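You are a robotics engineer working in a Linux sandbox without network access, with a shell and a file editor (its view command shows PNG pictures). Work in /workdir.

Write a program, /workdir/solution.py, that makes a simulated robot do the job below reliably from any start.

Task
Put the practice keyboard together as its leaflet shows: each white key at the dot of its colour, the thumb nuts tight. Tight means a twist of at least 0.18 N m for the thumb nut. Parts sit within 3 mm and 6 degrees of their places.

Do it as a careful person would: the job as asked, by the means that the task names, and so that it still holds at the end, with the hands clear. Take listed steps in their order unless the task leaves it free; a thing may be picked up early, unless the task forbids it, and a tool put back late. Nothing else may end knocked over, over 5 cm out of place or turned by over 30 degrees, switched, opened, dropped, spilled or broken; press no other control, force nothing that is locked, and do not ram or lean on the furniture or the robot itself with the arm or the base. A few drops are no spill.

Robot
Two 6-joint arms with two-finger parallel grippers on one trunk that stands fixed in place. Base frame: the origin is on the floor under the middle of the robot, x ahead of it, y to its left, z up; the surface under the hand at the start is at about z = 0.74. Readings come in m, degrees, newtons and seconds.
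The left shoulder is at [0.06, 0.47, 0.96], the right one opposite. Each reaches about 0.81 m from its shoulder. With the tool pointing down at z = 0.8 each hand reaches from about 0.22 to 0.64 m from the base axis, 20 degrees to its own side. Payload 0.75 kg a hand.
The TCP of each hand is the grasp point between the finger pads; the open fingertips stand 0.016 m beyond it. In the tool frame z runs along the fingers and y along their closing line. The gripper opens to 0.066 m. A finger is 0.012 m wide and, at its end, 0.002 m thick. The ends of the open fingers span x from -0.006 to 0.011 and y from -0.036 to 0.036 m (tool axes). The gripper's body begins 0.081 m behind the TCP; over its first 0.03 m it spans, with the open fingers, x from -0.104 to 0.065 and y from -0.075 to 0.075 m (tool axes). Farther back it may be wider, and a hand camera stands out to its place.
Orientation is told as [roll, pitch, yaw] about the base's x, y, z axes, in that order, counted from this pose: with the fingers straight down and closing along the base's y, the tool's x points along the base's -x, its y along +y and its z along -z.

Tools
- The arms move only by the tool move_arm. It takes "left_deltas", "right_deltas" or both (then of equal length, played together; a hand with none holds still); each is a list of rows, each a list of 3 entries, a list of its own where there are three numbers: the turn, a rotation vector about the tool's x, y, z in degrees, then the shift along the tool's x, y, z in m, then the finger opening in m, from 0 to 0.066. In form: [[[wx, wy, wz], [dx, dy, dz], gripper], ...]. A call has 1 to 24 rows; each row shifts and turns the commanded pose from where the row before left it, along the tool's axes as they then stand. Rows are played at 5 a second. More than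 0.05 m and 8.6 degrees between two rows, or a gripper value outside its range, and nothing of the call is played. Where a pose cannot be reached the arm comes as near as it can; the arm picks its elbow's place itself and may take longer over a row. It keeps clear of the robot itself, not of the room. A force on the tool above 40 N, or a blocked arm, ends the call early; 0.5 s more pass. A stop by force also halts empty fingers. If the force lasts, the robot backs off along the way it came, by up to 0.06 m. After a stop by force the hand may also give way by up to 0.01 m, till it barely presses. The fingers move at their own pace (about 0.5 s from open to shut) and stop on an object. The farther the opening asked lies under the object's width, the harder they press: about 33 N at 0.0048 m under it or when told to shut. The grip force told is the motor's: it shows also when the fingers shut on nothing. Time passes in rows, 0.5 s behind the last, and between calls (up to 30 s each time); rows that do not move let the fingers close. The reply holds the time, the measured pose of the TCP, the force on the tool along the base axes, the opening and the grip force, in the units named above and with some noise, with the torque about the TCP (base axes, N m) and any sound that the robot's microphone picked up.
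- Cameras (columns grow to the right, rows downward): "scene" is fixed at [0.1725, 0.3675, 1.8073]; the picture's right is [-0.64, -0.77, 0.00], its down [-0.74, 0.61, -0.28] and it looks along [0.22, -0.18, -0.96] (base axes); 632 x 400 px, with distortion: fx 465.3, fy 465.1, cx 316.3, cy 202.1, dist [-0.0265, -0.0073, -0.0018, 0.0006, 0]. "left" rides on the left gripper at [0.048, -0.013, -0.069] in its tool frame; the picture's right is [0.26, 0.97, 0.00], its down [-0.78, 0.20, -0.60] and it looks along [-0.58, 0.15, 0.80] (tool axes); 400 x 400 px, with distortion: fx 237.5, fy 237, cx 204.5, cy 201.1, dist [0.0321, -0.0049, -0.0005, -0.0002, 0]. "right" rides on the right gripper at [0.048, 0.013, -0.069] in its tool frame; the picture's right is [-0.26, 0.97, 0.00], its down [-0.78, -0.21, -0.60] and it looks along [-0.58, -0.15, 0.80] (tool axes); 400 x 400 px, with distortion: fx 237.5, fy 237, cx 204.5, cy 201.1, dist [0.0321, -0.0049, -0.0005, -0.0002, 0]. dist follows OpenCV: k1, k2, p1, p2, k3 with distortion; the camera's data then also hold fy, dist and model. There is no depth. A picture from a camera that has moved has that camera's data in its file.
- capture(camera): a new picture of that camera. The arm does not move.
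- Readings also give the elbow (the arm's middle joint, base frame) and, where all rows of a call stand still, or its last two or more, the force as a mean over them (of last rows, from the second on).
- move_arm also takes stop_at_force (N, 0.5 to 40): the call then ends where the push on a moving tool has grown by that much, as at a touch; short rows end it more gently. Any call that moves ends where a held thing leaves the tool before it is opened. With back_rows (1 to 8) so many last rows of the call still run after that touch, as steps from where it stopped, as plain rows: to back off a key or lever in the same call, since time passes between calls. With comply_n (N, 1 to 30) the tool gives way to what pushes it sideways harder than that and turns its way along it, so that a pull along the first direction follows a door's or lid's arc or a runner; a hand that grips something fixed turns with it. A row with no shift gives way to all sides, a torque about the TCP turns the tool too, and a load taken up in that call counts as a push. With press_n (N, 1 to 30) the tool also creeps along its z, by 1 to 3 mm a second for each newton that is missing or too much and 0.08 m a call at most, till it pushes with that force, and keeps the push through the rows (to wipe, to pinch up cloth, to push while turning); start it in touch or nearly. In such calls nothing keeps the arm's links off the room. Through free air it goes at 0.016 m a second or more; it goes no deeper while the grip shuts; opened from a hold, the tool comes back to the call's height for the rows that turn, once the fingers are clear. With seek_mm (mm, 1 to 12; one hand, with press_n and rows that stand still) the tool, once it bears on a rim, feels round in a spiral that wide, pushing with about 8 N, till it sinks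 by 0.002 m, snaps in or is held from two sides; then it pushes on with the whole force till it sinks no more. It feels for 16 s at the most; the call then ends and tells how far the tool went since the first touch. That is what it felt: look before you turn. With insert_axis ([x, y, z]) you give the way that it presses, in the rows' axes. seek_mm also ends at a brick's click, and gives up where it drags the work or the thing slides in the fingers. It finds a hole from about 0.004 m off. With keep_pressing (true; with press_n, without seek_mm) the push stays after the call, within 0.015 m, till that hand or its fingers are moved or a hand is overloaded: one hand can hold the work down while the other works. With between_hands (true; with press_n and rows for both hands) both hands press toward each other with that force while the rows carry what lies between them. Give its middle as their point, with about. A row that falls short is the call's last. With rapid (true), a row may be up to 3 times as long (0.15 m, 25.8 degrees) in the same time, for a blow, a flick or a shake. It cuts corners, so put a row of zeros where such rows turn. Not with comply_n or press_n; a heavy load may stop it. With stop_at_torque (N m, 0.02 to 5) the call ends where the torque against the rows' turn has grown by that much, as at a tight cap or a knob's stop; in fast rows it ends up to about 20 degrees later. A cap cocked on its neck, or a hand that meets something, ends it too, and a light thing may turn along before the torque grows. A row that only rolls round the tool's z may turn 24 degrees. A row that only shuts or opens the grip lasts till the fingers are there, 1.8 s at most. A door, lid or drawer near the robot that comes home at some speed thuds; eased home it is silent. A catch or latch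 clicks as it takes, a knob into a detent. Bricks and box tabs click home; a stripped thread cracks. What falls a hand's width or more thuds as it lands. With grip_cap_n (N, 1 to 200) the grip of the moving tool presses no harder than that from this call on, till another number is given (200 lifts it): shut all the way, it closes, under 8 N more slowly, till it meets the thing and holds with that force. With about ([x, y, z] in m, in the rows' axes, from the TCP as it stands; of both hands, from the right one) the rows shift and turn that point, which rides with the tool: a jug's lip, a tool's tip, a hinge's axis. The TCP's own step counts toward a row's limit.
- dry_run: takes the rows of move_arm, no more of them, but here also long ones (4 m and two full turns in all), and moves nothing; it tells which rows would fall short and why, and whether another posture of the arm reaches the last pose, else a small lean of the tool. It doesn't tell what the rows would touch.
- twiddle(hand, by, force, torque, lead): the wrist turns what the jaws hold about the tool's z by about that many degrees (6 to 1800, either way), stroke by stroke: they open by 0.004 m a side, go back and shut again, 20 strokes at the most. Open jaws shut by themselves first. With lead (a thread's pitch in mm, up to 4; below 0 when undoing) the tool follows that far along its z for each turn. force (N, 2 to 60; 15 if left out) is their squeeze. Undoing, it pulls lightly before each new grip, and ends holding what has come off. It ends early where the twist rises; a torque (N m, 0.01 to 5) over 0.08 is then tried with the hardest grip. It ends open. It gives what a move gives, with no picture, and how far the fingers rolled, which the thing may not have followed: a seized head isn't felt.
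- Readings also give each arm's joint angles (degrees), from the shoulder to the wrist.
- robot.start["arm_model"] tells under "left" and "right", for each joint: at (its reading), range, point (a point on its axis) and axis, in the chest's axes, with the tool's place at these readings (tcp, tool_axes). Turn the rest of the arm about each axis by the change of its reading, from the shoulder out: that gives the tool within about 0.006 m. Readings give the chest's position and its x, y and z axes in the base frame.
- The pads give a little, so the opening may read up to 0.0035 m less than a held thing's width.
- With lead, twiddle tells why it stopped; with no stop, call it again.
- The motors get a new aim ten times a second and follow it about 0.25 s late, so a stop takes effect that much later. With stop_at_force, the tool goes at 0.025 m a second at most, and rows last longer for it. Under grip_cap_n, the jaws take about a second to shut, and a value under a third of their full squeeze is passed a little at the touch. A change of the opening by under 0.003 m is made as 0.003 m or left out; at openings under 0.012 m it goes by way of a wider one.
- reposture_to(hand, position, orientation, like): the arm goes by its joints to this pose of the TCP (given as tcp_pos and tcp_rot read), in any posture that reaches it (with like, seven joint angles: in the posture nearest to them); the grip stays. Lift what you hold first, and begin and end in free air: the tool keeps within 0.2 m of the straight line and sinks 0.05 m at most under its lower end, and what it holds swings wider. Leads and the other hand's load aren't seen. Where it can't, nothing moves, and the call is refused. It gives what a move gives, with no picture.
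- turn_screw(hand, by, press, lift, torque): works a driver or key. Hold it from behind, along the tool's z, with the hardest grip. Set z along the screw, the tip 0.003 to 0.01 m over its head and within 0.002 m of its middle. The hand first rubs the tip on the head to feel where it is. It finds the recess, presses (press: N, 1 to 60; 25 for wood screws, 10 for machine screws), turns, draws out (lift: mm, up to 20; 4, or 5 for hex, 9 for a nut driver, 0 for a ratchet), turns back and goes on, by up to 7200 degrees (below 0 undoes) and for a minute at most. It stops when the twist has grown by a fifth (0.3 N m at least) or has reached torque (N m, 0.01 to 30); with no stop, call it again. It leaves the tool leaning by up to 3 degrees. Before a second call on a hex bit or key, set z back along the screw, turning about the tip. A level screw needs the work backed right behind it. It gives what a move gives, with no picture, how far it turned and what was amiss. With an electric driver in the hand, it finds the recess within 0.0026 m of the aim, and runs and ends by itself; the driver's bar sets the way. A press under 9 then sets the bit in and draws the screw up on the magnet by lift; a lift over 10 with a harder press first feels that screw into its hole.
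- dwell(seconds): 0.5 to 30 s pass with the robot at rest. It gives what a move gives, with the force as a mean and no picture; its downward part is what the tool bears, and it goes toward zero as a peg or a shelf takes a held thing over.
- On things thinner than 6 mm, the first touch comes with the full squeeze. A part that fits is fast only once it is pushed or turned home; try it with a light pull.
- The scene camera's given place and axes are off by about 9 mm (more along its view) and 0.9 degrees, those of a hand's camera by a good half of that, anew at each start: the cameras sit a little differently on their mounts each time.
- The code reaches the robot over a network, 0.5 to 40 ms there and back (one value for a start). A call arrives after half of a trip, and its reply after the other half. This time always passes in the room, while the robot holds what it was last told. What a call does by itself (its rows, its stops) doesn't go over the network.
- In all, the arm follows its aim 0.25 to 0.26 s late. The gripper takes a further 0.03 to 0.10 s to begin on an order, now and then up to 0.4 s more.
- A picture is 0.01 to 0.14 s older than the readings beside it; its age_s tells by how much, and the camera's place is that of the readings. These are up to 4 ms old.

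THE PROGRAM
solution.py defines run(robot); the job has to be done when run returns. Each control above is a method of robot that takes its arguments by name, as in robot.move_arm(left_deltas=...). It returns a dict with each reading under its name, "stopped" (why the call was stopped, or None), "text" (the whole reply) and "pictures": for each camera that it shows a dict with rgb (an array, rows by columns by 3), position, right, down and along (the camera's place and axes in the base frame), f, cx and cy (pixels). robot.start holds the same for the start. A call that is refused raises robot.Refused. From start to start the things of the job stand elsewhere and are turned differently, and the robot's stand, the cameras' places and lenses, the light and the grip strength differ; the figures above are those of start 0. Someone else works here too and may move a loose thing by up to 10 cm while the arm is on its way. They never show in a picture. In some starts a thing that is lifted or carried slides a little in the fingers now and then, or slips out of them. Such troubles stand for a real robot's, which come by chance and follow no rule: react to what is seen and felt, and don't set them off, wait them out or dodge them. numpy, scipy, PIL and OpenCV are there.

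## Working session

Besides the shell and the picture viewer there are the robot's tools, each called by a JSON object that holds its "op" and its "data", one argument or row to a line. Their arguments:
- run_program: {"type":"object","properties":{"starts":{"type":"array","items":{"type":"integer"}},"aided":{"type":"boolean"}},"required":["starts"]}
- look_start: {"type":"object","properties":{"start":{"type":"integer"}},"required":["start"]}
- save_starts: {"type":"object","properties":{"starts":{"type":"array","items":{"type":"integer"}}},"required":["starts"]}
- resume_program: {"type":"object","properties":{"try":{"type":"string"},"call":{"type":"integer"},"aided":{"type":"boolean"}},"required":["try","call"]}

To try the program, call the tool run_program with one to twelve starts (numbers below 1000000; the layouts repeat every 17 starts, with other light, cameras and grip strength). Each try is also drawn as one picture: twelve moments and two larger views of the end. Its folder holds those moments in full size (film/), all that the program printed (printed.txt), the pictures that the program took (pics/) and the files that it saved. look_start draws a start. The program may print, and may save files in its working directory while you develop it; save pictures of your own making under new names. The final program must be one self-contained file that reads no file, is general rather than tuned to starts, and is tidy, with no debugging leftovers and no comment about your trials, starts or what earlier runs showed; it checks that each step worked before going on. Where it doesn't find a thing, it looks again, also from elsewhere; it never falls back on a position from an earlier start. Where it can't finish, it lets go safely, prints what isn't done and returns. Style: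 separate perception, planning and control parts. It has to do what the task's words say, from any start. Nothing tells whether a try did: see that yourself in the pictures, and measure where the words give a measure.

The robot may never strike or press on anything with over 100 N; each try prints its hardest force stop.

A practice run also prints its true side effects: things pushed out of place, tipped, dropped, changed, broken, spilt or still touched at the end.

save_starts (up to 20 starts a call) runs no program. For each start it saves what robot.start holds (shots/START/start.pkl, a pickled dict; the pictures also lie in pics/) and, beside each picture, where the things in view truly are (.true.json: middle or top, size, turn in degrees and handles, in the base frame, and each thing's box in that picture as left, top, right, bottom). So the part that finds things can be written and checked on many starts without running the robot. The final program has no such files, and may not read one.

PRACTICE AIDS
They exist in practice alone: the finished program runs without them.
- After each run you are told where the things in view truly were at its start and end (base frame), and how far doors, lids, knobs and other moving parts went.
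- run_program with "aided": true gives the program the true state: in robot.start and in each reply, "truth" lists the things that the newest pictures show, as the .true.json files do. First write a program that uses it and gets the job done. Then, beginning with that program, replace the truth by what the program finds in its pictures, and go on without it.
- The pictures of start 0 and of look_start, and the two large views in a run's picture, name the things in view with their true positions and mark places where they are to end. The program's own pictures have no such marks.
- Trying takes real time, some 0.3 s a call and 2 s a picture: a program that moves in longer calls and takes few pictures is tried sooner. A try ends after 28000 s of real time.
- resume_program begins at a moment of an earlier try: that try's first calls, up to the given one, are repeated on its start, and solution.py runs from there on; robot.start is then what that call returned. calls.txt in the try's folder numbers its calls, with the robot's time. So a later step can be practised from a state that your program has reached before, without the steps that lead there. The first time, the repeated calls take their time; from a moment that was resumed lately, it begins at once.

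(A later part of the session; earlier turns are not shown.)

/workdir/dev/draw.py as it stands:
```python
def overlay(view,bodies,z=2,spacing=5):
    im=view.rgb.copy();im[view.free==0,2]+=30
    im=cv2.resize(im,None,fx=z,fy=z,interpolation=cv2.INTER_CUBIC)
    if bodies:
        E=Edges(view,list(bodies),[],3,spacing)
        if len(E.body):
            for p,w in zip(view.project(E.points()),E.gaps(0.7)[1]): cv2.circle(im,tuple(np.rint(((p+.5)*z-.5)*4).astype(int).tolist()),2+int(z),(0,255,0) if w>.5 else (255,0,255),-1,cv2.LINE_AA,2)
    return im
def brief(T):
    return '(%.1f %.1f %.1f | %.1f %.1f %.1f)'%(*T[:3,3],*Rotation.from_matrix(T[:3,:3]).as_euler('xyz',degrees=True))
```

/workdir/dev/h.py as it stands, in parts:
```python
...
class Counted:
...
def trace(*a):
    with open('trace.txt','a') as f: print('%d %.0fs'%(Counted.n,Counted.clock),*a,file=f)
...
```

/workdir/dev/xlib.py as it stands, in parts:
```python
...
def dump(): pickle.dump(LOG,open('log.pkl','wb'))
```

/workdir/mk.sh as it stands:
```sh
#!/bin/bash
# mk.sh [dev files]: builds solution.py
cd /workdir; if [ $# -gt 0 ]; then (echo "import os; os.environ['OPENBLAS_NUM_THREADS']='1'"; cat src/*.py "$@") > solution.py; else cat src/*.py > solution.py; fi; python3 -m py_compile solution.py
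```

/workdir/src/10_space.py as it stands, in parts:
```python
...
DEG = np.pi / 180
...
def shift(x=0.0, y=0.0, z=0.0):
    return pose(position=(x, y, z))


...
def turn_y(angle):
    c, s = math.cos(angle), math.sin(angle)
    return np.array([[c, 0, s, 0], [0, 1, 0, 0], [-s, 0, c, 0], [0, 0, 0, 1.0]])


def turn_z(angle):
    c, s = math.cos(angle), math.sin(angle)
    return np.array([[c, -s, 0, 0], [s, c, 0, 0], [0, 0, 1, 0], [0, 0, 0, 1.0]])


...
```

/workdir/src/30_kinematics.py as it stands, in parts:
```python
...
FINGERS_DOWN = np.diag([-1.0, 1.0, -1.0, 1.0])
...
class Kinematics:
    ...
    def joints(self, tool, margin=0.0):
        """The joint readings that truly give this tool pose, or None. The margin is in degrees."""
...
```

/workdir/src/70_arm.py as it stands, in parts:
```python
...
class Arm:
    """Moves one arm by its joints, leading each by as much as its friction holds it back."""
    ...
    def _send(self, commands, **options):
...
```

```bash
cd /workdir && cat src/45_find.py src/48_bench.py
```

```text
# ======================================================================
# Perception: finding the kit's things in pictures
# ======================================================================

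# Patches (material, span in x, span in y) by which each kind of thing shows from above; "-" marks an absent material.
MARKS = {
    "bed": [[("felt", (-70, -50), (-76, 76)), ("felt", (97, 109), (-76, 76)), ("walnut", (-38, 0), (-90, 90)),
             ("walnut", (-96, -82), (-100, 100)), ("walnut", (-74, -58), (91, 104)),
             ("walnut", (-74, -58), (-104, -91)), ("-walnut", (-150, -134), (-100, 100))]],
    "key": [[("white", (70, 101), (-3, 3)), ("white", (30, 70), (-3, 3)), ("maple", (109, 140), (-3, 3)),
             ("maple", (140, 188), (-3, 3)), ("-white", (58, 100), (12, 15)), ("-white", (58, 100), (-15, -12))],
            [("white", (28, 40), (-4, 4)), ("white", (3, 28), (-4, 4)), ("maple", (50, 120), (-3, 3)),
             ("maple", (120, 205), (-3, 3)), ("-white", (5, 40), (17, 21)), ("-white", (5, 40), (-21, -17))]],
    "sharp": [[("black", (32, 52), (-3, 3)), ("black", (6, 32), (-3, 3)), ("maple", (64, 95), (-3, 3)),
               ("maple", (95, 150), (-3, 3)), ("-white", (-20, -5), (-3, 3))]],
    "cheek": [[("walnut", (70, 140), (-9, 9)), ("walnut", (3, 70), (-9, 9)), ("walnut", (140, 207), (-9, 9)),
               ("-walnut", (-24, -12), (-9, 9)), ("-walnut", (222, 234), (-9, 9))]],
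    "rail": [[("red", (74, 148), (-8, 8)), ("red", (3, 74), (-8, 8)), ("red", (148, 219), (-8, 8)),
              ("-red", (3, 219), (21, 25)), ("-red", (3, 219), (-25, -21))]],
    "nut": [[("brass", (-8, 8), (-8, 8)), ("-white", (-16, 16), (-16, 16)), ("-brass", (20, 26), (-16, 16)),
             ("-brass", (-26, -20), (-16, 16))]],
}
SURFACES = ("anything", "mat", "walnut", "maple", "white", "black", "felt", "red", "brass")
LIKELY, SURE = 0.52, 0.68


def surface_odds(view):
    """For each pixel, how likely it shows each of SURFACES."""
    tints = tint(cv2.GaussianBlur(view.rgb * view.gain, (0, 0), 0.8))
    odds = [(1 + tint_misfit(tints, np.array(material), np.array(0.15)) / 8) ** -5.5 / float(TINT_SPREAD[material].prod())
            for material in map(MATERIAL.get, SURFACES)]
    return np.stack(odds, 2) / sum(odds)[:, :, None]


class TopView:
    """Pictures laid on a level plane: for each of SURFACES, how likely each cell shows it."""

    CELL, CORNER, CELLS = 2.0, np.array([120.0, -720.0]), (330, 760)

    def __init__(self, views, height, known=()):
        self.height = height
        cells = np.indices(self.CELLS).transpose(1, 2, 0) * self.CELL + self.CORNER
        points = np.dstack([cells, np.full(self.CELLS, height)])
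        total, self.seen = np.zeros(self.CELLS + (len(SURFACES),), np.float32), np.zeros(self.CELLS, np.float32)
        for view in views:
            free = view.free.copy()
            for part in known:
                for low, high in zip(part.shape.low, part.shape.high):
                    view.blank(free, apply(part.pose, list(itertools.product(*zip(low, high)))), 1)
            pixels = view.project(points).astype(np.float32)
            steepness = np.maximum(unit(view.pose[:3, 3] - points)[..., 2] - 0.3, 0)
            weight = (cv2.remap(free, pixels, None, cv2.INTER_NEAREST) * steepness ** 8).astype(np.float32)
            total += weight[..., None] * cv2.remap(surface_odds(view), pixels, None, cv2.INTER_NEAREST)
            self.seen += weight
        self.odds = dict(zip(SURFACES, (total / (self.seen[..., None] + 1e-12)).transpose(2, 0, 1).copy()))
        self.seen = self.seen > 1e-10

    def read(self, layer, places):
        cells = ((places - self.CORNER) / self.CELL).astype(np.float32)
        return cv2.remap(layer, cells[..., 1], cells[..., 0], cv2.INTER_LINEAR)

    def match(self, marks, count, prior=lambda places: np.ones(len(places))):
        """The level frames at which these marks fit best, with their scores."""
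        material, x, y = marks[0]
        anchor = np.array([sum(x), sum(y), 0]) / 2
        reach = np.mean([min(x[0] for _, x, _ in marks), max(x[1] for _, x, _ in marks)])
        strength = cv2.blur(self.odds[material], (3, 3))
        seeds = np.argwhere((strength > 0.35) & (np.indices(self.CELLS).sum(0) % 2 == 0)) * self.CELL + self.CORNER
        seeds = seeds[prior(seeds) > 0]
        layers = {name: np.where(self.seen, self.odds[name.strip("-")], np.float32(0.25)) for name, _, _ in marks}
        found = []
        for angle in np.arange(0, 360, 4) * DEG:
            turn = turn_z(angle) @ shift(*-anchor)
            places = seeds[::1 + len(seeds) // 8000]
            score = prior(places + apply(turn, (reach, 0, 0))[:2]) ** len(marks)
            places, score = places[score > 0], score[score > 0]
            for name, x, y in marks[::-1]:
                if len(places):
                    probes = apply(turn, box_skin((x, y, (0, 0)), 3 + max(x[1] - x[0], y[1] - y[0]) / 12))[:, :2]
                    share = self.read(layers[name], places[:, None] + probes).mean(1)
                    share = 1 - share if name[0] == "-" else share
                    places, score = places[share > 0.15], (score * share)[share > 0.15]
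            found += [(score[k] ** (1 / len(marks)), shift(*places[k]) @ turn) for k in np.argsort(-score)[:300]]
        best = []
        found.sort(key=lambda entry: -entry[0])
        while found and len(best) < count and found[0][0] > 0.4:
            best.append(found[0])
            apart = inverse(found[0][1] @ shift(*anchor)) @ np.array([frame for _, frame in found]) @ shift(*anchor)
            same = (np.abs(apart[:, 0, 3]) < 45) & (np.abs(apart[:, 1, 3]) < 11) & (apart[:, 0, 0] > 0.9)
            same |= np.hypot(apart[:, 0, 3], apart[:, 1, 3]) < 13
            found = [entry for entry, drop in zip(found, same) if not drop]
        return best


def pooled(supports):
    count = sum(support.count for support in supports)
    return Support(sum(support.share * support.count for support in supports) / max(count, 1), count)


def lock(view, bodies, doubt, attempts):
    """Sets a view's place by known bodies, from up to `doubt` mm off. Returns whether that worked."""
    start, jitter = view.pose, np.random.default_rng(0)
    focus = start @ shift(z=np.clip(np.linalg.norm(bodies[0].middle - start[:3, 3]), 120, 280))
    for attempt in range(attempts):
        freedom = Freedom([view], focus, [2 * doubt] * 3 + [doubt / 2] * 3)
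        freedom.move(jitter.normal(size=6) * freedom.spread / 4 * min(attempt, 1))
        reaches = [reach for reach in (20, 10, 5, 3) if reach <= 2 * doubt]
        support = pooled(fit_edges([view], bodies, [freedom], reaches=reaches, spacing=8).values())
        if support.count > 130 and support.share > 0.7:
            return True
        view.pose = start
        if support.count < 100:
            break
    return False


def find_bed(view, level):
    """The bed as a roughly placed view shows it, with the view's place set to suit; None if it doesn't show it."""
    for _, frame in TopView([view], level + BED_TOP).match(MARKS["bed"][0], 2):
        bed = Part("bed", shift(z=level) @ frame)
        if lock(view, [bed], 12, 5):
            return bed
    return None


def calibrate(views, landmarks, reach=3):
    """Fits the arms' errors, and the places of things that lie flat, to views that are locked on those things."""
    outlines = [Edges(view, landmarks, [], reach, 9) for view in views]
    freedoms = [Calibration(kinematics, views) for kinematics in {view.kinematics for view in views}]
    freedoms += [resting([part], 30, 5, lift=0.05, tilt=0.005) for part in landmarks]
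    freedoms += [Freedom(landmarks, np.eye(4), (1e-3, 1e-3, 2, 1e-4, 1e-4, 1e-4))]
    for width in np.array([0.5, 0.5, 0.3, 0.2]) * reach:
        improve([edges for edges in outlines if len(edges.body)], freedoms + [slack(view, 0.7, 0.2) for view in views], width)


def colour_excess(views, bed):
    """By what factor each colour channel shows the bed's felt and wood too strongly."""
    excess = []
    for material, x, z in (("felt", (-68, -52), 19.5), ("walnut", (-30, -14), BED_TOP)):
        points = apply(bed.pose, box_skin((x, (-76, 76), (z, z)), 8))
        tints = [tint(view.colours(view.project(points)[None]))[0, view.shows(view.project(points))] for view in views]
        excess.append(np.median(np.vstack(tints + [LOOKS[material][:3]]), 0) - LOOKS[material][:3])
    _, red, blue = np.mean(excess, 0)
    return np.exp(excess[0][0] + np.array([red, 0, blue]) - (red + blue) / 3)


def colour_agreement(views, part, others):
    """How well the pictures' colours suit a part at its pose, from 0 to 1. Each of its materials counts alike."""
    shape, ring = part.shape, np.array([(math.cos(k * np.pi / 4), math.sin(k * np.pi / 4)) for k in range(8)])
    probes = []
    for low, high, material in zip(shape.low, shape.high, shape.material):
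        across = 0.5 + ring * (0.1 if material == MATERIAL["hole"] else 0.38)
        probes += [low + (high - low) * (*place, z) for place in across for z in (0, 0.5, 1)]
    scores, materials = [], []
    for view in views:
        pixels = view.project(apply(part.pose, probes))
        _, shade, body, solid, _, material = first_hits(view, [part] + list(others), pixels)
        misfit = tint_misfit(tint(view.colours(pixels[None])[0]), material, shade)
        keep = view.shows(pixels) & (body == 0) & (solid == np.arange(len(probes)) // 24)
        scores.append(1 / (1 + (misfit[keep] / 7) ** 2))
        materials.append(material[keep])
    scores, materials = np.concatenate(scores), np.concatenate(materials)
    return np.mean([scores[materials == k].mean() for k in set(materials)] or [0.0])


def lying(shape, quarters):
    """A part's pose over the level frame on which it lies, rolled about its length by so many quarter turns."""
    roll = turn_x(quarters * np.pi / 2) @ shift(z=-shape.high[0, 2] / 2)
    return shift(z=-apply(roll, shape.corners)[:, 2].min()) @ roll


def end_for_end(shape):
    return shift(shape.middle[0]) @ turn_z(np.pi) @ shift(-shape.middle[0])


def clearest_views(views, part, count):
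    """The views that show most of a part, and most steeply."""
    spine = apply(part.pose, part.shape.middle + np.linspace(-0.55, 0.55, 12)[:, None] * (part.shape.size[0], 0, 0))
    merits = [(view.shows(view.project(spine)) * unit(view.pose[:3, 3] - spine)[:, 2] ** 2).mean() for view in views]
    return [views[k] for k in np.argsort(merits)[::-1][:count] if merits[k] > 0.12]


def rate(views, part, others, reaches, freedom):
    """Fits a part to pictures, and rates from 0 to 1 how well it then explains them."""
    places = [view.pose for view in views]
    near = [other for other in others if np.linalg.norm(other.middle - part.middle) < 190]
    freedoms = [freedom] + [Freedom([view], view.pose, (0.7, 0.7, 0.7, 0.15, 0.15, 0.15)) for view in views]
    support = fit_edges(views, [part], freedoms, near, reaches, spacing=3 if part.kind == "nut" else 6)[part]
    rating = support.share * support.count / (support.count + 4) * math.sqrt(colour_agreement(views, part, near))
    for view, place in zip(views, places):
        view.pose = place
    return rating * (1.0 if part.pose[2, 2] > 0.8 else 0.9)


def identify(views, names, frame, others):
    """Which of these like things lies at a level frame, and on which of its sides: (rating, part)."""
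    sample = Part("re" if names[0] in NOTES and len(names) > 1 else names[0], frame)
    views, rated = clearest_views(views, sample, 2), [(0.0, None)]
    sides = {"nut": (0, 2), "cheek": (0, 1), "rail": (0, 1)}.get(sample.kind, (0, 1, -1, 2))
    starts = [(0, 0), (0, 4), (0, -4)] + [(quarters, 0) for quarters in sides[1:]]
    for quarters, aside in starts if views else ():
        part = Part(sample.name, frame @ shift(y=aside) @ lying(sample.shape, quarters))
        if rate(views, part, others, (9, 5), resting([part], 15, 6, lift=1.5, tilt=0.1)) < 0.25:
            continue
        turns = [np.eye(4)] + [end_for_end(part.shape)] * (part.kind == "cheek")
        variants = [Part(name, part.pose @ turn) for name in names for turn in turns]
        variants.sort(key=lambda variant: -colour_agreement(views, variant, []))
        for variant in variants[:3 if quarters else 1]:
            rated.append((rate(views, variant, others, (5, 3), resting([variant], 8, 4, lift=3, tilt=0.6)), variant))
        if max(rating for rating, _ in rated) > SURE:
            break
    return max(rated, key=lambda entry: entry[0])


def overlap(part, other):
    """Whether two things would fill the same room."""
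    spine = part.shape.middle * (1, 0, 0.7) + np.linspace(-0.45, 0.45, 20)[:, None] * (part.shape.size[0], 0, 0)
    return (other.shape.gaps(apply(inverse(other.pose) @ part.pose, spine)) < 1.5).mean() > 0.2


def find_parts(views, bench, lift=0.0):
    """Adds to the bench those of its missing parts that the views show, lying `lift` over the mat or the table."""
    top = TopView(views, bench.level + lift + 16, [] if lift else bench.things) if bench.missing() else None
    for kind in ("key", "sharp", "cheek", "rail", "nut"):
        def wanted():
            return [name for name in bench.missing() if Part(name).kind == kind]

        def accept(part):
            if part.name in wanted() and not any(overlap(part, other) for other in bench.things):
                bench.loose.append(part)

        matches = [match for marks in MARKS[kind] if wanted() for match in top.match(marks, 2 * len(wanted()) + 3, bench.on_offer)]
        doubtful = []
        for _, frame in sorted(matches, key=lambda match: -match[0]):
            if wanted():
                frame = shift(z=bench.floor(Part(wanted()[0], frame).middle) + lift) @ frame
                if not any(overlap(Part(wanted()[0], frame), other) for other in bench.things):
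                    rating, part = identify(views, list(dict.fromkeys(wanted())), frame, bench.things)
                    trace("find", kind, round(_, 2), round(rating, 2), part and part.name, part and brief(part.pose @ shift(*part.shape.middle)))
                    if rating > SURE:
                        accept(part)
                    elif rating > LIKELY:
                        doubtful.append((rating, part))
        for _, part in sorted(doubtful, key=lambda entry: -entry[0]):
            accept(part)


class Bench:
    """What is known about the things on the table."""

    def __init__(self):
        self.bed, self.loose, self.fitted = None, [], []
        self.mat = None

    @property
    def level(self):
        """The height of the mat."""
        return self.bed.pose[2, 3] if self.bed else TABLE + MAT_THICKNESS

    @property
    def things(self):
        return [self.bed] * bool(self.bed) + self.fitted + self.loose

    def apart_from(self, *parts):
        return [thing for thing in self.things if thing not in parts]

    def missing(self):
        names = [step.name for step in STEPS]
        for part in self.fitted + self.loose:
            names.remove(part.name)
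        return names

    def outline_mat(self, views):
        """Finds the mat's four corners."""
        top = TopView(views, self.level, self.things)
        blue = cv2.morphologyEx(np.uint8(top.odds["mat"] > 0.5), cv2.MORPH_OPEN, np.ones((4, 4), np.uint8))
        covered = blue.copy()
        for thing in self.things:
            cells = (apply(thing.pose, thing.shape.corners)[:, 1::-1] - top.CORNER[::-1]) / top.CELL
            cv2.polylines(covered, [cv2.convexHull(np.int32(cells))], True, 1, 12)
        labels = cv2.connectedComponents(covered)[1]
        corner = np.int32((apply(self.bed.pose, self.bed.shape.corners[0])[:2] - top.CORNER) / top.CELL)
        cells = np.argwhere((labels == labels[tuple(corner)]) & (blue > 0))
        cells = cells * top.CELL + top.CORNER if len(cells) > 999 else apply(self.bed.pose, self.bed.shape.corners)[:, :2]
        self.mat = cv2.boxPoints(cv2.minAreaRect(np.float32(cells)))

    def inside_mat(self, points):
        """How far points lie inside the mat's edge."""
        inward = unit(self.mat.mean(0) - (self.mat + np.roll(self.mat, 1, 0)) / 2)
        return (points[..., :2] @ inward.T - (self.mat * inward).sum(1)).min(-1)

    def floor(self, point):
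        """The height of the mat or of the bare table at a point."""
        return self.level - MAT_THICKNESS * (self.inside_mat(point) < -6)

    def on_offer(self, places):
        """How believable it is, from 0 to 1, that a part has its middle at these places."""
        outside = np.maximum(-self.inside_mat(places), 0)
        return np.where((outside < 190) & (places[:, 0] > 190), 1 - outside / 700, 0)
```

```bash
cd /workdir && cat src/50_plan.py src/55_grasp.py src/75_look.py src/80_skills.py dev/h.py dev/x5.py dev/lib.py
```

```text
# ======================================================================
# Planning: room to move, and places to look from
# ======================================================================

TRUNK = Shape([box("anything", (100, 166), (-800, 800), (700, 866))])
HIGH_ENOUGH = 108.0


def vantages(kinematics, target, level, distances):
    """Yields (joints, direction of view) for hand poses from which the camera sees a target well."""
    aim = kinematics.mount @ turn_x(12 * DEG)
    points, _ = hand_points(WIDE_OPEN)
    for yaw, pitch, roll in itertools.product(range(0, 360, 30), (-15, 5, 25), (-20, 0, 20)):
        turn = turn_z(yaw * DEG) @ turn_y(pitch * DEG) @ turn_x(roll * DEG) @ FINGERS_DOWN
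        extent = apply(turn, points)
        for distance in distances:
            tool = shift(*(target - apply(turn @ aim, (0, 0, distance)))) @ turn
            low, high = extent.min(0) + tool[:3, 3], extent.max(0) + tool[:3, 3]
            joints = kinematics.joints(tool, 5)
            if joints is not None and low[2] > level + HIGH_ENOUGH + 35 * (low[0] < 200) and high[0] < 690:
                yield joints, (turn @ aim)[:3, 2]


def best_vantage(kinematics, now, target, level, distances, used=()):
    """The joints for a steep look at a target, near the present ones and unlike the directions already used."""
    def cost(option):
        joints, direction = option
        likeness = sum(max(0.0, 0.5 - np.linalg.norm(direction - other)) for other in used)
        return 4 * (1 + direction[2]) + 0.5 * direction[1] + 0.15 * np.abs(joints - now).max() + 3 * likeness

    return min(vantages(kinematics, target, level, distances), key=cost, default=(None, None))


def varied_vantages(kinematics, targets, level, count):
    """Joints for looks at targets from postures that differ as much as possible."""
    options = [joints for target in targets for joints, direction in vantages(kinematics, target, level, (210, 290))
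               if direction[2] < -0.62]
    chosen = options[:1]
    while 0 < len(chosen) < min(count, len(options)):
        apart = (np.array(options)[:, None] - chosen) * (3, 1.5, 1, 1.5, 1.5, 0.5)
        chosen.append(options[np.linalg.norm(apart, axis=2).min(1).argmax()])
    return sorted(chosen, key=lambda joints: joints[5])


def room(points, things, floor, spare=0.0):
    """The least distance from points, less what each should have to spare, to things, the table and the trunk."""
    spare = np.broadcast_to(spare, len(points))
    least = (np.minimum(points[:, 2] - floor, TRUNK.gaps(points)) - spare).min()
    for thing in things:
        local = apply(inverse(thing.pose), points)
        near = (np.abs(local - thing.shape.middle) < thing.shape.size / 2 + 16).all(1)
        if near.any():
            least = min(least, (thing.shape.gaps(local[near]) - spare[near]).min())
    return least


def hand_room(tool, opening, things, floor):
    points, spare = hand_points(round(opening))
    return room(apply(tool, points), things, floor, spare)


def raised(kinematics, joints, height):
    """Joints that hold the hand so much higher, drawn in toward the shoulder as far as that needs."""
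    tool = shift(z=height) @ kinematics.tool(joints)
    inward = unit((kinematics.shoulder - apply(tool, (0, 0, -HAND))) * (1, 1, 0))
    options = (kinematics.joints(shift(*inward * draw) @ tool) for draw in range(0, 200, 10))
    return next((option for option in options if option is not None), joints)


def way_over(kinematics, start, end, load, ceiling):
    """Stations in joint space between two postures that keep the hand, and its load's points, above a ceiling."""
    points = np.vstack([hand_points(WIDE_OPEN)[0][::3], load])

    def lack(joints):
        spots = apply(kinematics.tool(joints), points)
        return (np.where(spots[:, 0] < 185, TRUNK.bounds[1, 2] + 15, ceiling) - spots[:, 2]).max()

    for extra in range(0, 150, 15):
        stations = [raised(kinematics, joints, max(lack(joints) + extra, 0)) for joints in (start, end)]
        if max(lack(joints) for joints in np.linspace(*stations, 12)) < 6:
            break
    return stations + [end]


# ======================================================================
# Planning: grasps, and which hand takes a part where
# ======================================================================

# The tool's pose in the part's frame, the width between the pads, and what speaks against the grasp at a seat.
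Grasp = collections.namedtuple("Grasp", "tool width cost")
LEANS = (-30, -15, 0, 12, 24, 35)


def tool_at(x, y, tip, lean, turn):
    """The tool with its fingertips' lowest corner at height `tip`, its wrist leaning by `lean` degrees toward -x."""
    tip += 5 * abs(math.sin(lean * DEG))
    return shift(x, y, tip) @ turn_y(-lean * DEG) @ turn_z(turn) @ FINGERS_DOWN @ shift(-PAD_MIDDLE, 0, -FINGER[0, 0])


@functools.lru_cache(maxsize=None)
def grasps(name):
    """The ways to hold an upright part. Those are cheap that lie near its middle and let the camera see a hole."""
    shape = SHAPES[name]
    if name == "nut":
        return [Grasp(turn_z(turn * DEG) @ shift(z=FINGER[0, 0] + 4.5) @ FINGERS_DOWN, 24, 0.0) for turn in range(0, 360, 20)]
    holes = ((shape.low + shape.high) / 2)[shape.material == MATERIAL["hole"], 0]
    places, width, tip = {"sharp": ((15, 36, 99, 145), 12.5, 8), "cheek": ((70, 88, 108, 128, 175), 24.8, 22),
                          "rail": ((60, 85, 111, 137, 162), 23.8, 4)}.get(name, ((62, 82, 132, 145, 190), 13, 8))
    found = []
    for x, lean, side in itertools.product(places, LEANS, (1, -1)):
        ahead = side * (holes - x) * math.cos(lean * DEG)
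        blind = not ((ahead > 14) & (ahead < 44)).any()
        cost = 3 * blind + ((x - shape.middle[0]) / 60) ** 2 + (side * lean - 20) ** 2 / 2500
        found.append(Grasp(tool_at(x, 0, tip, lean, np.pi * (side > 0)), width, cost))
    return sorted(found, key=lambda grasp: grasp.cost)


def stretch(kinematics, tool):
    """What speaks against a tool pose near the end of an arm's reach; infinite where it can't work there."""
    if any(kinematics.joints(shift(z=height) @ tool, margin) is None for height, margin in ((0, 2.5), (45, 0.5))):
        return np.inf
    return (max(0.0, np.linalg.norm(apply(tool, (0, 0, -HAND)) - kinematics.shoulder) - 560) / 30) ** 2


def grasp_costs(kinematics, name, place, things, floor, gap):
    """What speaks against each grasp of a part at this place, with the fingers `gap` off it; infinite if it can't be."""
    costs = []
    for grasp in grasps(name):
        cost = stretch(kinematics, place @ grasp.tool)
        if cost < np.inf:
            clear = hand_room(place @ grasp.tool, grasp.width + 2 * gap, things, floor)
            cost += np.inf if clear < -0.5 else max(0.0, 3 - clear) / 3
        costs.append(cost)
    return np.array(costs)


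def release_pose(bench, step):
    """Where a part is let go: as near its seat as fingers can take it that have to stay above the white keys."""
    drop = {"cheek": 6.5, "rail": 0.0, "nut": 14.0}.get(step.name, 11.5)
    return bench.bed.pose @ shift(z=drop) @ step.seat


# ======================================================================
# Control: looking around
# ======================================================================

class Trouble(Exception):
    """A step didn't work out as it should."""


class Lookout:
    """Takes the hands to where they are needed, one at a time, and keeps the bench up to date from their cameras."""

    def __init__(self, arms, bench):
        self.arms, self.bench = arms, bench

    def park(self, arm):
        if np.abs(arm.joints - arm.parked).max() > 8 * DEG:
            arm.travel(arm.parked, self.bench.level + HIGH_ENOUGH)

    def send(self, arm, joints):
        """Takes one arm to a posture, with the other out of its way."""
        for other in self.arms:
            if other is not arm:
                self.park(other)
        if joints is None or not arm.travel(joints, self.bench.level + HIGH_ENOUGH):
            raise Trouble(f"the {arm.side} arm did not get through")

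    def look_at(self, arm, target, distances, used=()):
        """A view of a target from a good place; None if the arm has none."""
        directions = [unit(target - view.pose[:3, 3]) for view in used]
        joints, _ = best_vantage(arm.kinematics, arm.joints, np.array(target), self.bench.level, distances, directions)
        if joints is None:
            return None
        arm.opening = WIDE_OPEN
        self.send(arm, joints)
        return arm.picture()

    def scan(self, arm, offset=0):
        """Views of the arm's half of the table."""
        side = np.sign(arm.kinematics.shoulder[1])
        rows = [(x, side * (y - offset), self.bench.level)
                for k, y in enumerate((560, 400, 230, 60)[int(side < 0):]) for x in (320, 510)[::(-1) ** k]]
        return [view for view in (self.look_at(arm, target, (270,)) for target in rows) if view]

    def survey(self):
        """Finds the bed, learns each arm's errors from many looks at it, and finds the parts."""
        bench, views, locked = self.bench, [], []
        for arm in self.arms:
            views += self.scan(arm)
        for arm in self.arms[::-1]:
            views += self._study_bed(arm, views, locked)
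        for view in views:
            view.pose = view.pose if view in locked else view.kinematics.camera(view.joints)
            view.hide_fingers(WIDE_OPEN, 9)
        bench.outline_mat(views)
        find_parts(views, bench)
        self._refine(views)
        find_parts(views, bench)

    def _first_lock(self, views):
        """One of these views that shows the bed well, set in the bed's world."""
        for view in sorted(views, key=lambda view: -surface_odds(view)[..., SURFACES.index("walnut")].sum())[:6]:
            view.hide_fingers(WIDE_OPEN, 16)
            bed = find_bed(view, self.bench.level)
            if bed:
                self.bench.bed = self.bench.bed or bed
                view.pose = self.bench.bed.pose @ inverse(bed.pose) @ view.pose
                return view
        return None

    def _study_bed(self, arm, earlier, locked):
        """Takes varied views of the bed and calibrates the arm on them. Adds those that show the bed to `locked`."""
        bench, side = self.bench, np.sign(arm.kinematics.shoulder[1])
        for other in [None] + self.arms:
            if not bench.bed:
                self._first_lock(self.scan(other, 85) if other else earlier)
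        if not bench.bed:
            raise Trouble("the key bed is nowhere to be seen")
        target = apply(bench.bed.pose, (-25, 0, BED_TOP))
        target[1] = side * max(side * target[1] + 25, -50)
        views = []
        for joints in varied_vantages(arm.kinematics, [target], bench.level, 8)[::-1 if arm.joints[5] > 0 else 1]:
            self.send(arm, joints)
            views.append(arm.picture())
        waiting = [view for view in views + earlier if view.kinematics is arm.kinematics]
        own = [self._first_lock(waiting)]
        if own[0] is None:
            raise Trouble(f"the {arm.side} camera does not find the key bed")
        waiting.remove(own[0])
        arm.gain /= colour_excess(own, bench.bed)
        calibrate(locked + own, [bench.bed])
        while waiting:
            view = min(waiting, key=lambda view: min(np.abs(view.joints - known.joints).sum() for known in own))
            waiting.remove(view)
            view.pose = arm.kinematics.camera(view.joints)
            view.hide_fingers(WIDE_OPEN, 16)
            if lock(view, [bench.bed], 10 if len(own) < 4 else 5, 4):
                own.append(view)
                if len(own) < 5:
                    calibrate(locked + own, [bench.bed])
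        locked += own
        calibrate(locked, [bench.bed])
        arm.gain /= colour_excess(own, bench.bed)
        trace("calibrated", arm.side, len(own), arm.kinematics.errors.round(2), arm.gain.round(2))
        return views

    def _refine(self, views):
        """Calibrates once more, with the parts that lie flat on the mat as further landmarks."""
        bench = self.bench
        flat = [part for part in bench.loose if part.pose[2, 2] > 0.997 and abs(apply(part.pose, part.shape.middle * (1, 0, 0))[2] - bench.level) < 4]
        for part in flat:
            middle = part.shape.middle * (1, 1, 0)
            part.pose = shift(*part.middle[:2], bench.level) @ turn_z(heading(part.pose)) @ shift(*-middle)
        landmarks = [bench.bed] + flat
        for reach in (6, 3):
            calibrate(views, landmarks, reach)
        for view in views:
            view.hide_fingers(WIDE_OPEN)
        trace("refined", [arm.kinematics.errors.round(2) for arm in self.arms], np.std([slack(v).moved / [1, 1, 1, DEG, DEG, DEG] for v in views], 0).round(2))

    def sight_part(self, arm, part):
        """Looks at a loose part from where the hand is. Returns whether it lies about where it was believed to."""
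        view = arm.picture()
        freedom = resting([part], 12, 5, lift=1.5, tilt=0.3)
        rating = rate([view], part, self.bench.apart_from(part), (12, 6, 3), freedom)
        trace_view(view, [part], "part %s %.2f %s" % (part.name, rating, freedom.moved[:3].round(1)))
        return rating > LIKELY

    def sight_load(self, arm, looseness=1.0):
        """Measures how the part sits in the fingers. Returns whether it is there."""
        view, part = arm.picture(), arm.held
        part.pose = arm.tool @ arm.hold
        freedom = in_hand(part, arm.tool, looseness)
        support = fit_edges([view], [part], [freedom], reaches=(14, 7, 3), spacing=4)[part]
        arm.hold = inverse(arm.tool) @ part.pose
        trace_view(view, [part], "load %s %.2f %d %s" % (part.name, *support, (freedom.moved / [1, 1, 1, DEG, DEG, DEG]).round(1)))
        return support.share > 0.5

    def sight_bed(self, arm, reaches=(8, 3)):
        """Measures where the hand and its load are over the bed. Returns whether both are about where believed."""
        view, part, bench = arm.picture(), arm.held, self.bench
        part.pose = arm.tool @ arm.hold
        camera = slack(view)
        camera.members.append(part)
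        load = in_hand(part, arm.tool, 0.4)
        support = fit_edges([view], [bench.bed, part], [camera, load], bench.fitted, reaches, spacing=4)
        arm.trust(view)
        arm.hold = inverse(arm.tool) @ part.pose
        trace_view(view, [bench.bed, part] + bench.fitted, "bed %.2f %d load %.2f %d %s %s" % (*support[bench.bed], *support[part], (camera.moved / [1, 1, 1, DEG, DEG, DEG]).round(1), (load.moved / [1, 1, 1, DEG, DEG, DEG]).round(1)))
        return min(support[bench.bed].share, support[part].share) > 0.45


# ======================================================================
# Control: taking, setting down and fitting parts
# ======================================================================

class Fitter:
    """The hands' skills."""

    def __init__(self, lookout):
        self.lookout, self.bench = lookout, lookout.bench

    def widest_opening(self, tool, grasp, part):
        """The opening that leaves the fingers most room between a part and its neighbours."""
        others = self.bench.apart_from(part)
        gap = max((3, 4, 5, 7, 9), key=lambda gap: min(gap, hand_room(tool, grasp.width + 2 * gap, others, 0)))
        return grasp.width + 2 * gap

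    def take(self, arm, part, grasp):
        """Picks a loose part up."""
        arm.opening = WIDE_OPEN
        self.lookout.send(arm, raised(arm.kinematics, arm.kinematics.joints(part.pose @ grasp.tool), 50))
        if not self.lookout.sight_part(arm, part):
            raise Trouble(f"the {part.name} is not where it was")
        tool = part.pose @ grasp.tool
        arm.opening = self.widest_opening(tool, grasp, part)
        arm.glide(shift(z=17) @ tool)
        arm.trim(tool, (0, 0, FINGER_TIP), 1.2, 1.0, 3)
        arm.glide(tool, 6)
        trace("take", arm.miss(tool, (0, 0, 16)).round(2))
        arm.trim(tool, (0, 0, FINGER_TIP), 0.8, 0.7, 3)
        arm.grip(grasp.width - 7, 4)
        trace("gripped", arm.width, arm.miss(tool, (0, 0, 16)).round(2), arm.reply[arm.side + "_gripper_force"])
        if not -4.5 < arm.width - grasp.width < 2:
            raise Trouble(f"the fingers did not close on the {part.name}")
        missed = to_twist(inverse(arm.tool) @ tool) * (1, 0, 1, 0, 1, 0)
        arm.held, arm.hold = part, from_twist(missed) @ inverse(grasp.tool)
        arm.glide(shift(z=45) @ tool)
        if not self.lookout.sight_load(arm):
            raise Trouble(f"the {part.name} is not in the fingers")

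    def seat(self, arm, step):
        """Lowers the held part on to its pins and lets it go."""
        bench, part, lookout = self.bench, arm.held, self.lookout

        def over(height):
            return bench.bed.pose @ shift(z=height - step.seat[2, 3]) @ step.seat @ inverse(arm.hold)

        def state(tag):
            p = inverse(bench.bed.pose) @ arm.tool @ arm.hold @ inverse(step.seat)
            trace(tag, [(apply(p, (x, y, step.seat[2, 3])) - (x, y, z)).round(1) for x, y, z in step.pins], brief(p).split("|")[1], arm.reply[arm.side + "_ft_force"], round(arm.width, 1))

        top = step.pins[0][2]
        lookout.send(arm, raised(arm.kinematics, arm.kinematics.joints(over(top)), 40))
        lookout.sight_bed(arm)
        state("high")
        arm.glide(over(top + 3))
        lookout.sight_bed(arm)
        state("low")
        hole = apply(arm.hold @ inverse(step.seat), (*step.pins[0][:2], step.seat[2, 3]))
        arm.trim(over(top + 3), hole, 0.4, 0.25)
        state("trimmed")
        arm.glide(over(top - 4), 2)
        state("in")
        arm.glide(release_pose(bench, step) @ inverse(arm.hold), 3)
        state("down")
        lookout.sight_bed(arm)
        state("seen")
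        arm.grip(arm.width + 7, 3)
        arm.held = None
        arm.glide(shift(z=45) @ arm.tool)
        arm.grip(WIDE_OPEN)
        bench.loose.remove(part)
        part.pose = bench.bed.pose @ step.seat
        view = arm.picture()
        support = fit_edges([view], [bench.bed, part], [slack(view), resting([part], 1, 1, 4, 1.5)], bench.fitted, (10, 5, 3))
        bench.fitted.append(part)
        trace_view(view, [bench.bed] + bench.fitted, "seated %.2f %.2f %s" % (support[bench.bed].share, support[part].share, brief(inverse(bench.bed.pose @ step.seat @ shift(*part.shape.middle)) @ part.pose @ shift(*part.shape.middle))))


# ---------------- development harness
import pickle,time,traceback
np.set_printoptions(precision=2,suppress=True,linewidth=220)
exec(open('/workdir/dev/draw.py').read())
class Counted:
    n=0;clock=0;views=0
    def __init__(s,r): s.r=r;s.start=r.start;s.Refused=r.Refused
    def __getattr__(s,k):
        def f(**a):
            Counted.n+=1;d=getattr(s.r,k)(**a);Counted.clock=d.get('clock',Counted.clock)
            odd=[l for l in d['text'].split('\n') if any(w in l.lower() for w in('sound','heard','thud','click','stop','reach','left the','slip','crack'))]
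            if k!='capture' and (odd or d.get('stopped')): trace('  !',k,d.get('stopped'),' / '.join(odd)[:400])
            return d
        return f
def trace(*a):
    with open('trace.txt','a') as f: print('%d %.0fs'%(Counted.n,Counted.clock),*a,file=f)
def trace_view(view,bodies,tag):
    Counted.views+=1;trace('v%d'%Counted.views,tag)
    with open('views.pkl','ab') as f: pickle.dump(dict(n=Counted.views,tag=tag,png=cv2.imencode('.png',view.rgb)[1],free=np.packbits(view.free),v={k:getattr(view,k) for k in('gain','joints','focal','centre','distortion','pose')},kin=dict(view.kinematics.__dict__),bodies=[(b.name,b.pose) for b in bodies]),f)
def save_state(arms,bench,tag):
    trace('STATE',tag)
    pickle.dump(dict(arms=[(a.kinematics.__dict__,{k:getattr(a,k) for k in('gain','lead','command','opening','joints','width')}) for a in arms],bed=bench.bed.pose,mat=bench.mat,loose=[(p.name,p.pose) for p in bench.loose],fitted=[(p.name,p.pose) for p in bench.fitted]),open('state_%d.pkl'%Counted.n,'wb'))
def load_state(robot,path):
    D=pickle.load(open('/workdir/runs/'+path,'rb'));Counted.n=int(path.split('_')[-1][:-4]);robot.start=pickle.load(open('/workdir/shots/0/start.pkl','rb'))
    arms=[Arm(robot,'left'),Arm(robot,'right')];b=Bench()
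    for a,(k,d) in zip(arms,D['arms']): a.kinematics.__dict__.update(k);a.__dict__.update(d)
    b.bed=Part('bed',D['bed']);b.mat=D['mat'];b.loose=[Part(*p) for p in D['loose']];b.fitted=[Part(*p) for p in D['fitted']]
    return arms,b
def run(robot):
    robot=Counted(robot);arms=[Arm(robot,'left'),Arm(robot,'right')];bench=Bench();look=Lookout(arms,bench);F=Fitter(look)
    try:
        look.survey();save_state(arms,bench,'survey');a=arms[0]
        for step in STEPS[:7]:
            part=next(p for p in bench.loose if p.name==step.name)
            c=grasp_costs(a.kinematics,part.name,part.pose,bench.apart_from(part),bench.floor(part.middle),3)+grasp_costs(a.kinematics,part.name,release_pose(bench,step),bench.apart_from(part),0,2)+[g.cost for g in grasps(part.name)]
            g=grasps(part.name)[c.argmin()];trace('STEP',step.name,c.min(),brief(g.tool))
            F.take(a,part,g);F.seat(a,step);save_state(arms,bench,step.name)
        look.park(a)
    except Exception: print(traceback.format_exc()[-600:])
# loads the program's sections + drawing helpers for offline work
import os; os.environ['OPENBLAS_NUM_THREADS']='1'
import sys,glob,json,time,pickle; sys.path.insert(0,'/workdir/dev')
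from v import sheet,load
for f in sorted(glob.glob('/workdir/src/*.py')): exec(compile(open(f).read(),f,'exec'))
np.set_printoptions(precision=2,suppress=True,linewidth=200)
exec(open('/workdir/dev/draw.py').read())
def survey_data(run):
    D=load(run)
    class R: start=D['start']
    A={s:Arm(R,s) for s in('left','right')};V=[]
    for e in D['log']:
        v=View(e['p'],A[e['side']].kinematics,e['q'],A[e['side']].gain);v.hide_fingers(66,16);v.tag=e['tag'];v.side=e['side'];V.append(v)
    return A,V
def truth(s): return json.load(open(f'/workdir/shots/{s%17}/pics/000_scene.true.json'))['things']
VERB=int(os.environ.get('VERB',0))
def trace(*a):
    if VERB: print(*a)
def compare(parts,s):
    T=truth(s);out=[]
    for p in parts:
        c=[t for t in T if p.name in t['name'].split()]
        if not c: out.append(f'{p.name}{p.middle.round()}');continue
        t=min(c,key=lambda t:np.linalg.norm(np.array(t['centre'])*1000-p.middle));d=p.middle-np.array(t['centre'])*1000
        out.append('%s %.0f,%.0f,%.0f/%.0f'%(p.name,*d,wrap(heading(p.pose)-(t['yaw']+90*(p.name!='rail'))*DEG)/DEG)+('' if p.pose[2,2]>.998 else ' T%.0f'%np.degrees(np.arccos(p.pose[2,2]))))
    print(len(parts),'; '.join(out))
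def surveyed(s):
    A,V=survey_data(f'006_start{s}');(A['left'].gain[:],A['right'].gain[:]),el,er,C,P=pickle.load(open(f'/tmp/s1_{s}.pkl','rb'));A['left'].kinematics.errors=el;A['right'].kinematics.errors=er
    for v,(T,l) in zip(V,C): v.pose=T;v.locked=l;v.hide_fingers(66)
    return A,V,[Part(*p) for p in P]
PAL=np.array([(120,120,120),(40,70,130),(120,60,20),(230,190,110),(255,255,255),(0,0,0),(0,200,0),(255,0,0),(255,255,0)],float)
def topimg(top): return (np.einsum('kij,kc->ijc',np.array([top.odds[n] for n in SURFACES]),PAL)+60*~top.seen[...,None]).astype(np.uint8)
def logged(run):
    out={}
    with open(glob.glob(f'/workdir/runs/{run}*/views.pkl')[0] if '_' not in run else f'/workdir/runs/{run}/views.pkl','rb') as f:
        while True:
            try: d=pickle.load(f)
            except EOFError: return out
            out[d['n']]=d
def revive(d):
    v=View.__new__(View);v.__dict__.update(d['v']);v.rgb=cv2.imdecode(d['png'],1);v.free=np.unpackbits(d['free']).reshape(400,400)
    v.kinematics=Kinematics.__new__(Kinematics);v.kinematics.__dict__.update(d['kin']);return v,[Part(*b) for b in d['bodies']]
```

```bash
cd /workdir && ls runs/008_start0 | head -30; sed -n 60,75p runs/008_start0/calls.txt | cut -c1-400; grep -v find runs/008_start0/trace.txt | cut -c1-200 | sed -n 1,60p
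```

```text
calls.txt
film
film.png
pics
printed.txt
solution.py
state_126.pkl
state_160.pkl
state_190.pkl
state_219.pkl
state_249.pkl
state_274.pkl
state_65.pkl
state_98.pkl
trace.txt
views.pkl
60 103.5 s move_arm
61 103.6 s capture
62 106.9 s move_arm
63 106.9 s capture
64 109.5 s move_arm
65 109.5 s capture
66 130.5 s move_arm
67 136.0 s move_arm
68 138.6 s move_arm
69 138.6 s capture
70 140.1 s move_arm
71 140.8 s move_arm
72 141.6 s move_arm
73 142.3 s move_arm
74 144.0 s move_arm
75 144.9 s move_arm
46 69s calibrated right 8 [ 0.01  0.1   0.19 -1.89  1.36 -1.58 -0.16 -0.   -0.   -3.63  0.34 -0.95 -0.2   0.25  0.1 ] [1.13 1.13 1.15]
65 110s calibrated left 14 [-1.18  0.28 -0.17  3.04  0.34  1.49 -0.16 -0.08  0.08 -1.09  2.84  7.23 -0.21  0.42  0.5 ] [0.94 0.98 1.04]
65 110s refined [array([-1.32,  0.21, -0.1 ,  3.07,  0.38,  1.42, -0.12, -0.1 ,  0.02, -0.98,  3.11,  6.91, -0.19,  0.39,  0.47]), array([ 0.5 ,  0.21, -0.01, -1.99,  1.52, -1.28, -0.1 , -0.07, -0.06,
65 110s STATE survey
65 110s STEP do 0.15334444444444445 (73.2 0.0 22.5 | 180.0 -24.0 -0.0)
69 139s v1 part do 0.86 [-0.6  0.1  0.2]
74 144s take [ 0.06  1.49 -0.26  0.  ]
78 148s gripped 12.200000000000001 [0.93 0.96 0.34 0.  ] 20.5
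80 150s v2 load do 0.86 139 [-0.6  0.   0.8  0.2  0.5 -0.8]
84 164s v3 bed 0.83 510 load 0.76 135 [-2.1 -0.9  0.8  0.1  0.3  0.1] [-0.   0.1  0.2  0.  -0.  -0.1]
84 164s high [array([ 1.9, -1.1, 40.5]), array([ 1.8, -1.5, 47.9])]  -0.9 -1.2 -0.3) [1.0, -1.5, 2.8] 12.2
86 165s v4 bed 0.83 302 load 0.77 135 [-0.1 -1.5  1.  -0.1 -0.2 -0. ] [-0.   0.   0.1  0.   0.1 -0.1]
86 165s low [array([ 1.8, -4. ,  4.6]), array([ 1.8, -4.5, 11.2])]  -0.1 -0.5 -0.4) [1.0, -1.0, 3.2] 12.2
91 169s trimmed [array([ 0.1, -0.3,  4. ]), array([ 0.1, -0.2, 10.3])]  0.7 -0.2 0.1) [2.1, -0.9, -2.1] 12.2
92 171s in [array([ 1.1, -3.1, -1.5]), array([ 1.1, -3.5,  5.3])]  -0.4 -0.7 -0.3) [0.3, -1.4, 4.8] 12.2
93 173s down [array([  1.4,  -4.5, -12.8]), array([ 1.4, -5.2, -5.8])]  -0.5 -0.8 -0.6) [-2.3, 0.5, 7.1] 12.2
94 173s v5 bed 0.83 361 load 0.68 135 [ 0.3 -1.5  0.9 -0.3 -0.4 -0.1] [ 0.3  0.1 -4.6 -0.3  1.3  0.4]
94 173s seen [array([-0.2, -5.1, -7.7]), array([-0.2, -6.2,  0.5])]  -0.4 -1.9 -1.0) [-2.3, 0.5, 7.1] 12.2
98 178s v6 seated 0.76 0.28 (1.0 0.2 0.5 | 0.0 0.6 0.4)
98 178s STATE do
98 178s STEP re 0.15334444444444445 (73.2 0.0 22.5 | 180.0 -24.0 -0.0)
100 181s v7 part re 0.84 [-0.6 -0.2  0.8]
105 186s take [0.86 1.41 0.8  0.  ]
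107 188s gripped 12.200000000000001 [-0.08 -0.04  0.21 -0.  ] 20.4
109 190s v8 load re 0.88 139 [-0.5  0.   0.6  0.1  0.4 -0.5]
111 193s v9 bed 0.80 486 load 0.84 137 [-2.5 -1.3  0.5 -0.2  0.4  0.3] [-0.   0.  -0.   0.  -0.  -0.1]
111 193s high [array([-0.9,  3.7, 37.9]), array([-0.9,  3.5, 44.1])]  0.1 -0.0 -0.2) [-1.2, 0.1, 2.9] 12.2
113 195s v10 bed 0.75 345 load 0.82 139 [-0.9 -1.6  0.6 -0.3 -0.1 -0. ] [ 0.  -0.  -0.  -0.1 -0.1  0.1]
113 195s low [array([ 0.7, -3. ,  4.5]), array([ 0.7, -3.6, 10.5])]  0.6 0.1 -0.6) [0.7, -0.7, 4.8] 12.2
119 199s trimmed [array([ 0.9, -0.9,  6.9]), array([ 0.9, -1. , 14.1])]  2.0 -1.0 -0.2) [3.0, -1.7, -1.0] 12.2
120 202s in [array([-0.5, -4.3, -2.8]), array([-0.5, -5.5,  3.7])]  -0.1 -0.4 -1.0) [-0.5, -3.1, 4.6] 12.2
121 204s down [array([ -0.1,  -3.1, -13. ]), array([-0.1, -3.2, -6.3])]  -0.2 -0.6 -0.1) [-5.1, 0.3, 10.9] 12.2
122 204s v11 bed 0.75 421 load 0.70 133 [-0.8 -2.   0.4 -0.5 -0.1 -0. ] [ 0.2 -0.1 -5.2 -0.3  2.   0.4]
122 204s seen [array([-1.5, -3.3, -7. ]), array([-1.5, -3.9,  1.7])]  -0.3 -2.4 -0.6) [-5.1, 0.3, 10.9] 12.2
126 209s v12 seated 0.70 0.32 (0.1 -0.9 3.6 | 2.3 -0.4 0.1)
126 209s STATE re
126 209s STEP mi 0.15334444444444445 (73.2 0.0 22.5 | 180.0 -24.0 -0.0)
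130 222s v13 part mi 0.82 [-0.5  0.  -0.5]
135 227s take [-0.38  2.8   3.51 -0.  ]
139 231s gripped 12.200000000000001 [-2.19 -0.87  3.11 -0.01] 20.3
141 233s v14 load mi 0.87 135 [-0.   0.1  1.1 -0.   0.9 -0.4]
145 246s v15 bed 0.78 548 load 0.80 133 [-1.8 -0.9 -0.3 -0.1  0.2  0.3] [-0.   0.1  0.1  0.1 -0.1 -0.2]
145 246s high [array([ 2.6,  1.1, 42.9]), array([ 2.5,  1.3, 49.9])]  -0.9 -0.8 0.1) [2.2, -1.2, 3.6] 12.2
147 248s v16 bed 0.72 385 load 0.89 133 [-1.6 -1.9 -0.3 -0.5  0.2  0.1] [ 0.2 -0.3 -1.1 -0.1  0.2  0.1]
147 248s low [array([ 2.7, -2.6,  7.4]), array([ 2.7, -2.8, 14.6])]  -1.1 -1.0 -0.2) [-0.1, -1.6, 5.0] 12.2
153 252s trimmed [array([ 0.9, -0.1,  7.1]), array([ 0.9,  0. , 14. ])]  -0.4 -0.8 0.1) [4.4, -3.8, -1.2] 12.2
154 255s in [array([ 0.7, -3.2, -2.2]), array([ 0.7, -3.6,  4.5])]  -0.6 -0.6 -0.4) [-5.9, 4.3, 5.4] 12.2
155 257s down [array([ 3.4, -4.4, -9.5]), array([ 3.4, -4.6, -2.2])]  -1.1 -1.2 -0.2) [-7.9, 5.1, 12.6] 12.2
156 257s v17 bed 0.66 409 load 0.54 129 [-1.7 -0.9 -1.1 -0.4  0.  -0. ] [-0.1  0.4 -3.7 -0.   1.2  0.4]
156 257s seen [array([ 1.4, -4.3, -4.6]), array([ 1.4, -4.9,  4.2])]  -0.8 -2.5 -0.5) [-7.9, 5.1, 12.6] 12.2
160 262s v18 seated 0.68 0.31 (-0.2 -0.9 2.6 | 1.5 -0.3 1.1)
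160 262s STATE mi
160 262s STEP fa 1.748823738262475 (50.9 0.0 21.4 | 180.0 -35.0 -0.0)
162 265s v19 part fa 0.79 [-0.9 -0.6 -0.3]
167 270s take [-1.86  1.82 -0.34  0.  ]
171 274s gripped 11.299999999999999 [-1.45 -0.97  0.76  0.  ] 33.3
173 276s v20 load fa 0.80 158 [ 0.1 -1.1 -3.6 -0.6 -1.2  0.1]
175 279s v21 bed 0.77 717 load 0.85 161 [-2.  -1.2 -0.  -0.2  0.4  0.3] [ 0.   0.   0.1  0.  -0.2 -0.1]
175 279s high [array([ 1.2,  3.8, 39. ]), array([ 1.2,  3.8, 45.1])]  -0.3 -0.0 -0.1) [0.0, -1.0, 3.4] 11.3
177 281s v22 bed 0.71 530 load 0.81 158 [-2.1 -1.6 -0.2 -0.3  0.5  0.4] [-0.6  0.3 -0.2 -0.2  2.3  0.5]
```

```bash
cd /workdir && cat > dev/x6.py <<'EOF'
def run(robot):
    robot=Counted(robot);arms=[Arm(robot,'left'),Arm(robot,'right')];a=arms[0];K=a.kinematics;L=[]
    def go(tag,cs):
        a._send([np.array(c) for c in cs]);L.append((tag,np.array(cs),a.joints.copy(),a.reply['clock'],a.reply['left_ft_force'],a.reply['left_wrist_torque']))
    q0=a.joints.copy()
    go('zero',[q0]);trace(a.reply['text']);trace(robot.dry_run(left_deltas=[[[0,0,0],[0,0,0.001],0.066]])['text'])
    q=K.joints(shift(400,150,880)@turn_y(-24*DEG)@turn_z(np.pi)@FINGERS_DOWN);trace(q/DEG)
    go('far',list(np.linspace(q0,q,30)));go('rest',[q]);go('rest',[q]*10)
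    for j,amp,st in((0,.8,.08),(1,2.4,.2),(2,1.4,.14),(3,1.2,.12),(4,1.2,.12),(5,1.2,.12)):
        n=round(amp/st)
        for k in list(range(1,n+1))+list(range(n-1,-n-1,-1))+list(range(-n+1,1)):
            go('j%d'%j,[q+np.eye(6)[j]*k*st*DEG])
    pickle.dump(L,open('dyn.pkl','wb'))
    rng=np.random.default_rng(0)
    for t in range(12):
        c=q+rng.normal(size=6)*.6*DEG;A=np.array([.6,1.8,1.0,.8,.8,.8])*DEG
        go('dither',[c+A*(-1)**k*(1-k/20) for k in range(20)]+[c])
    for t in range(12):
        c=q+rng.normal(size=6)*2*DEG
        go('ramp',list(np.linspace(a.command,c,8)));go('wait',[c]*10)
    pickle.dump(L,open('dyn.pkl','wb'))
EOF
./mk.sh dev/h.py dev/x6.py
```

```text
(no output)
```

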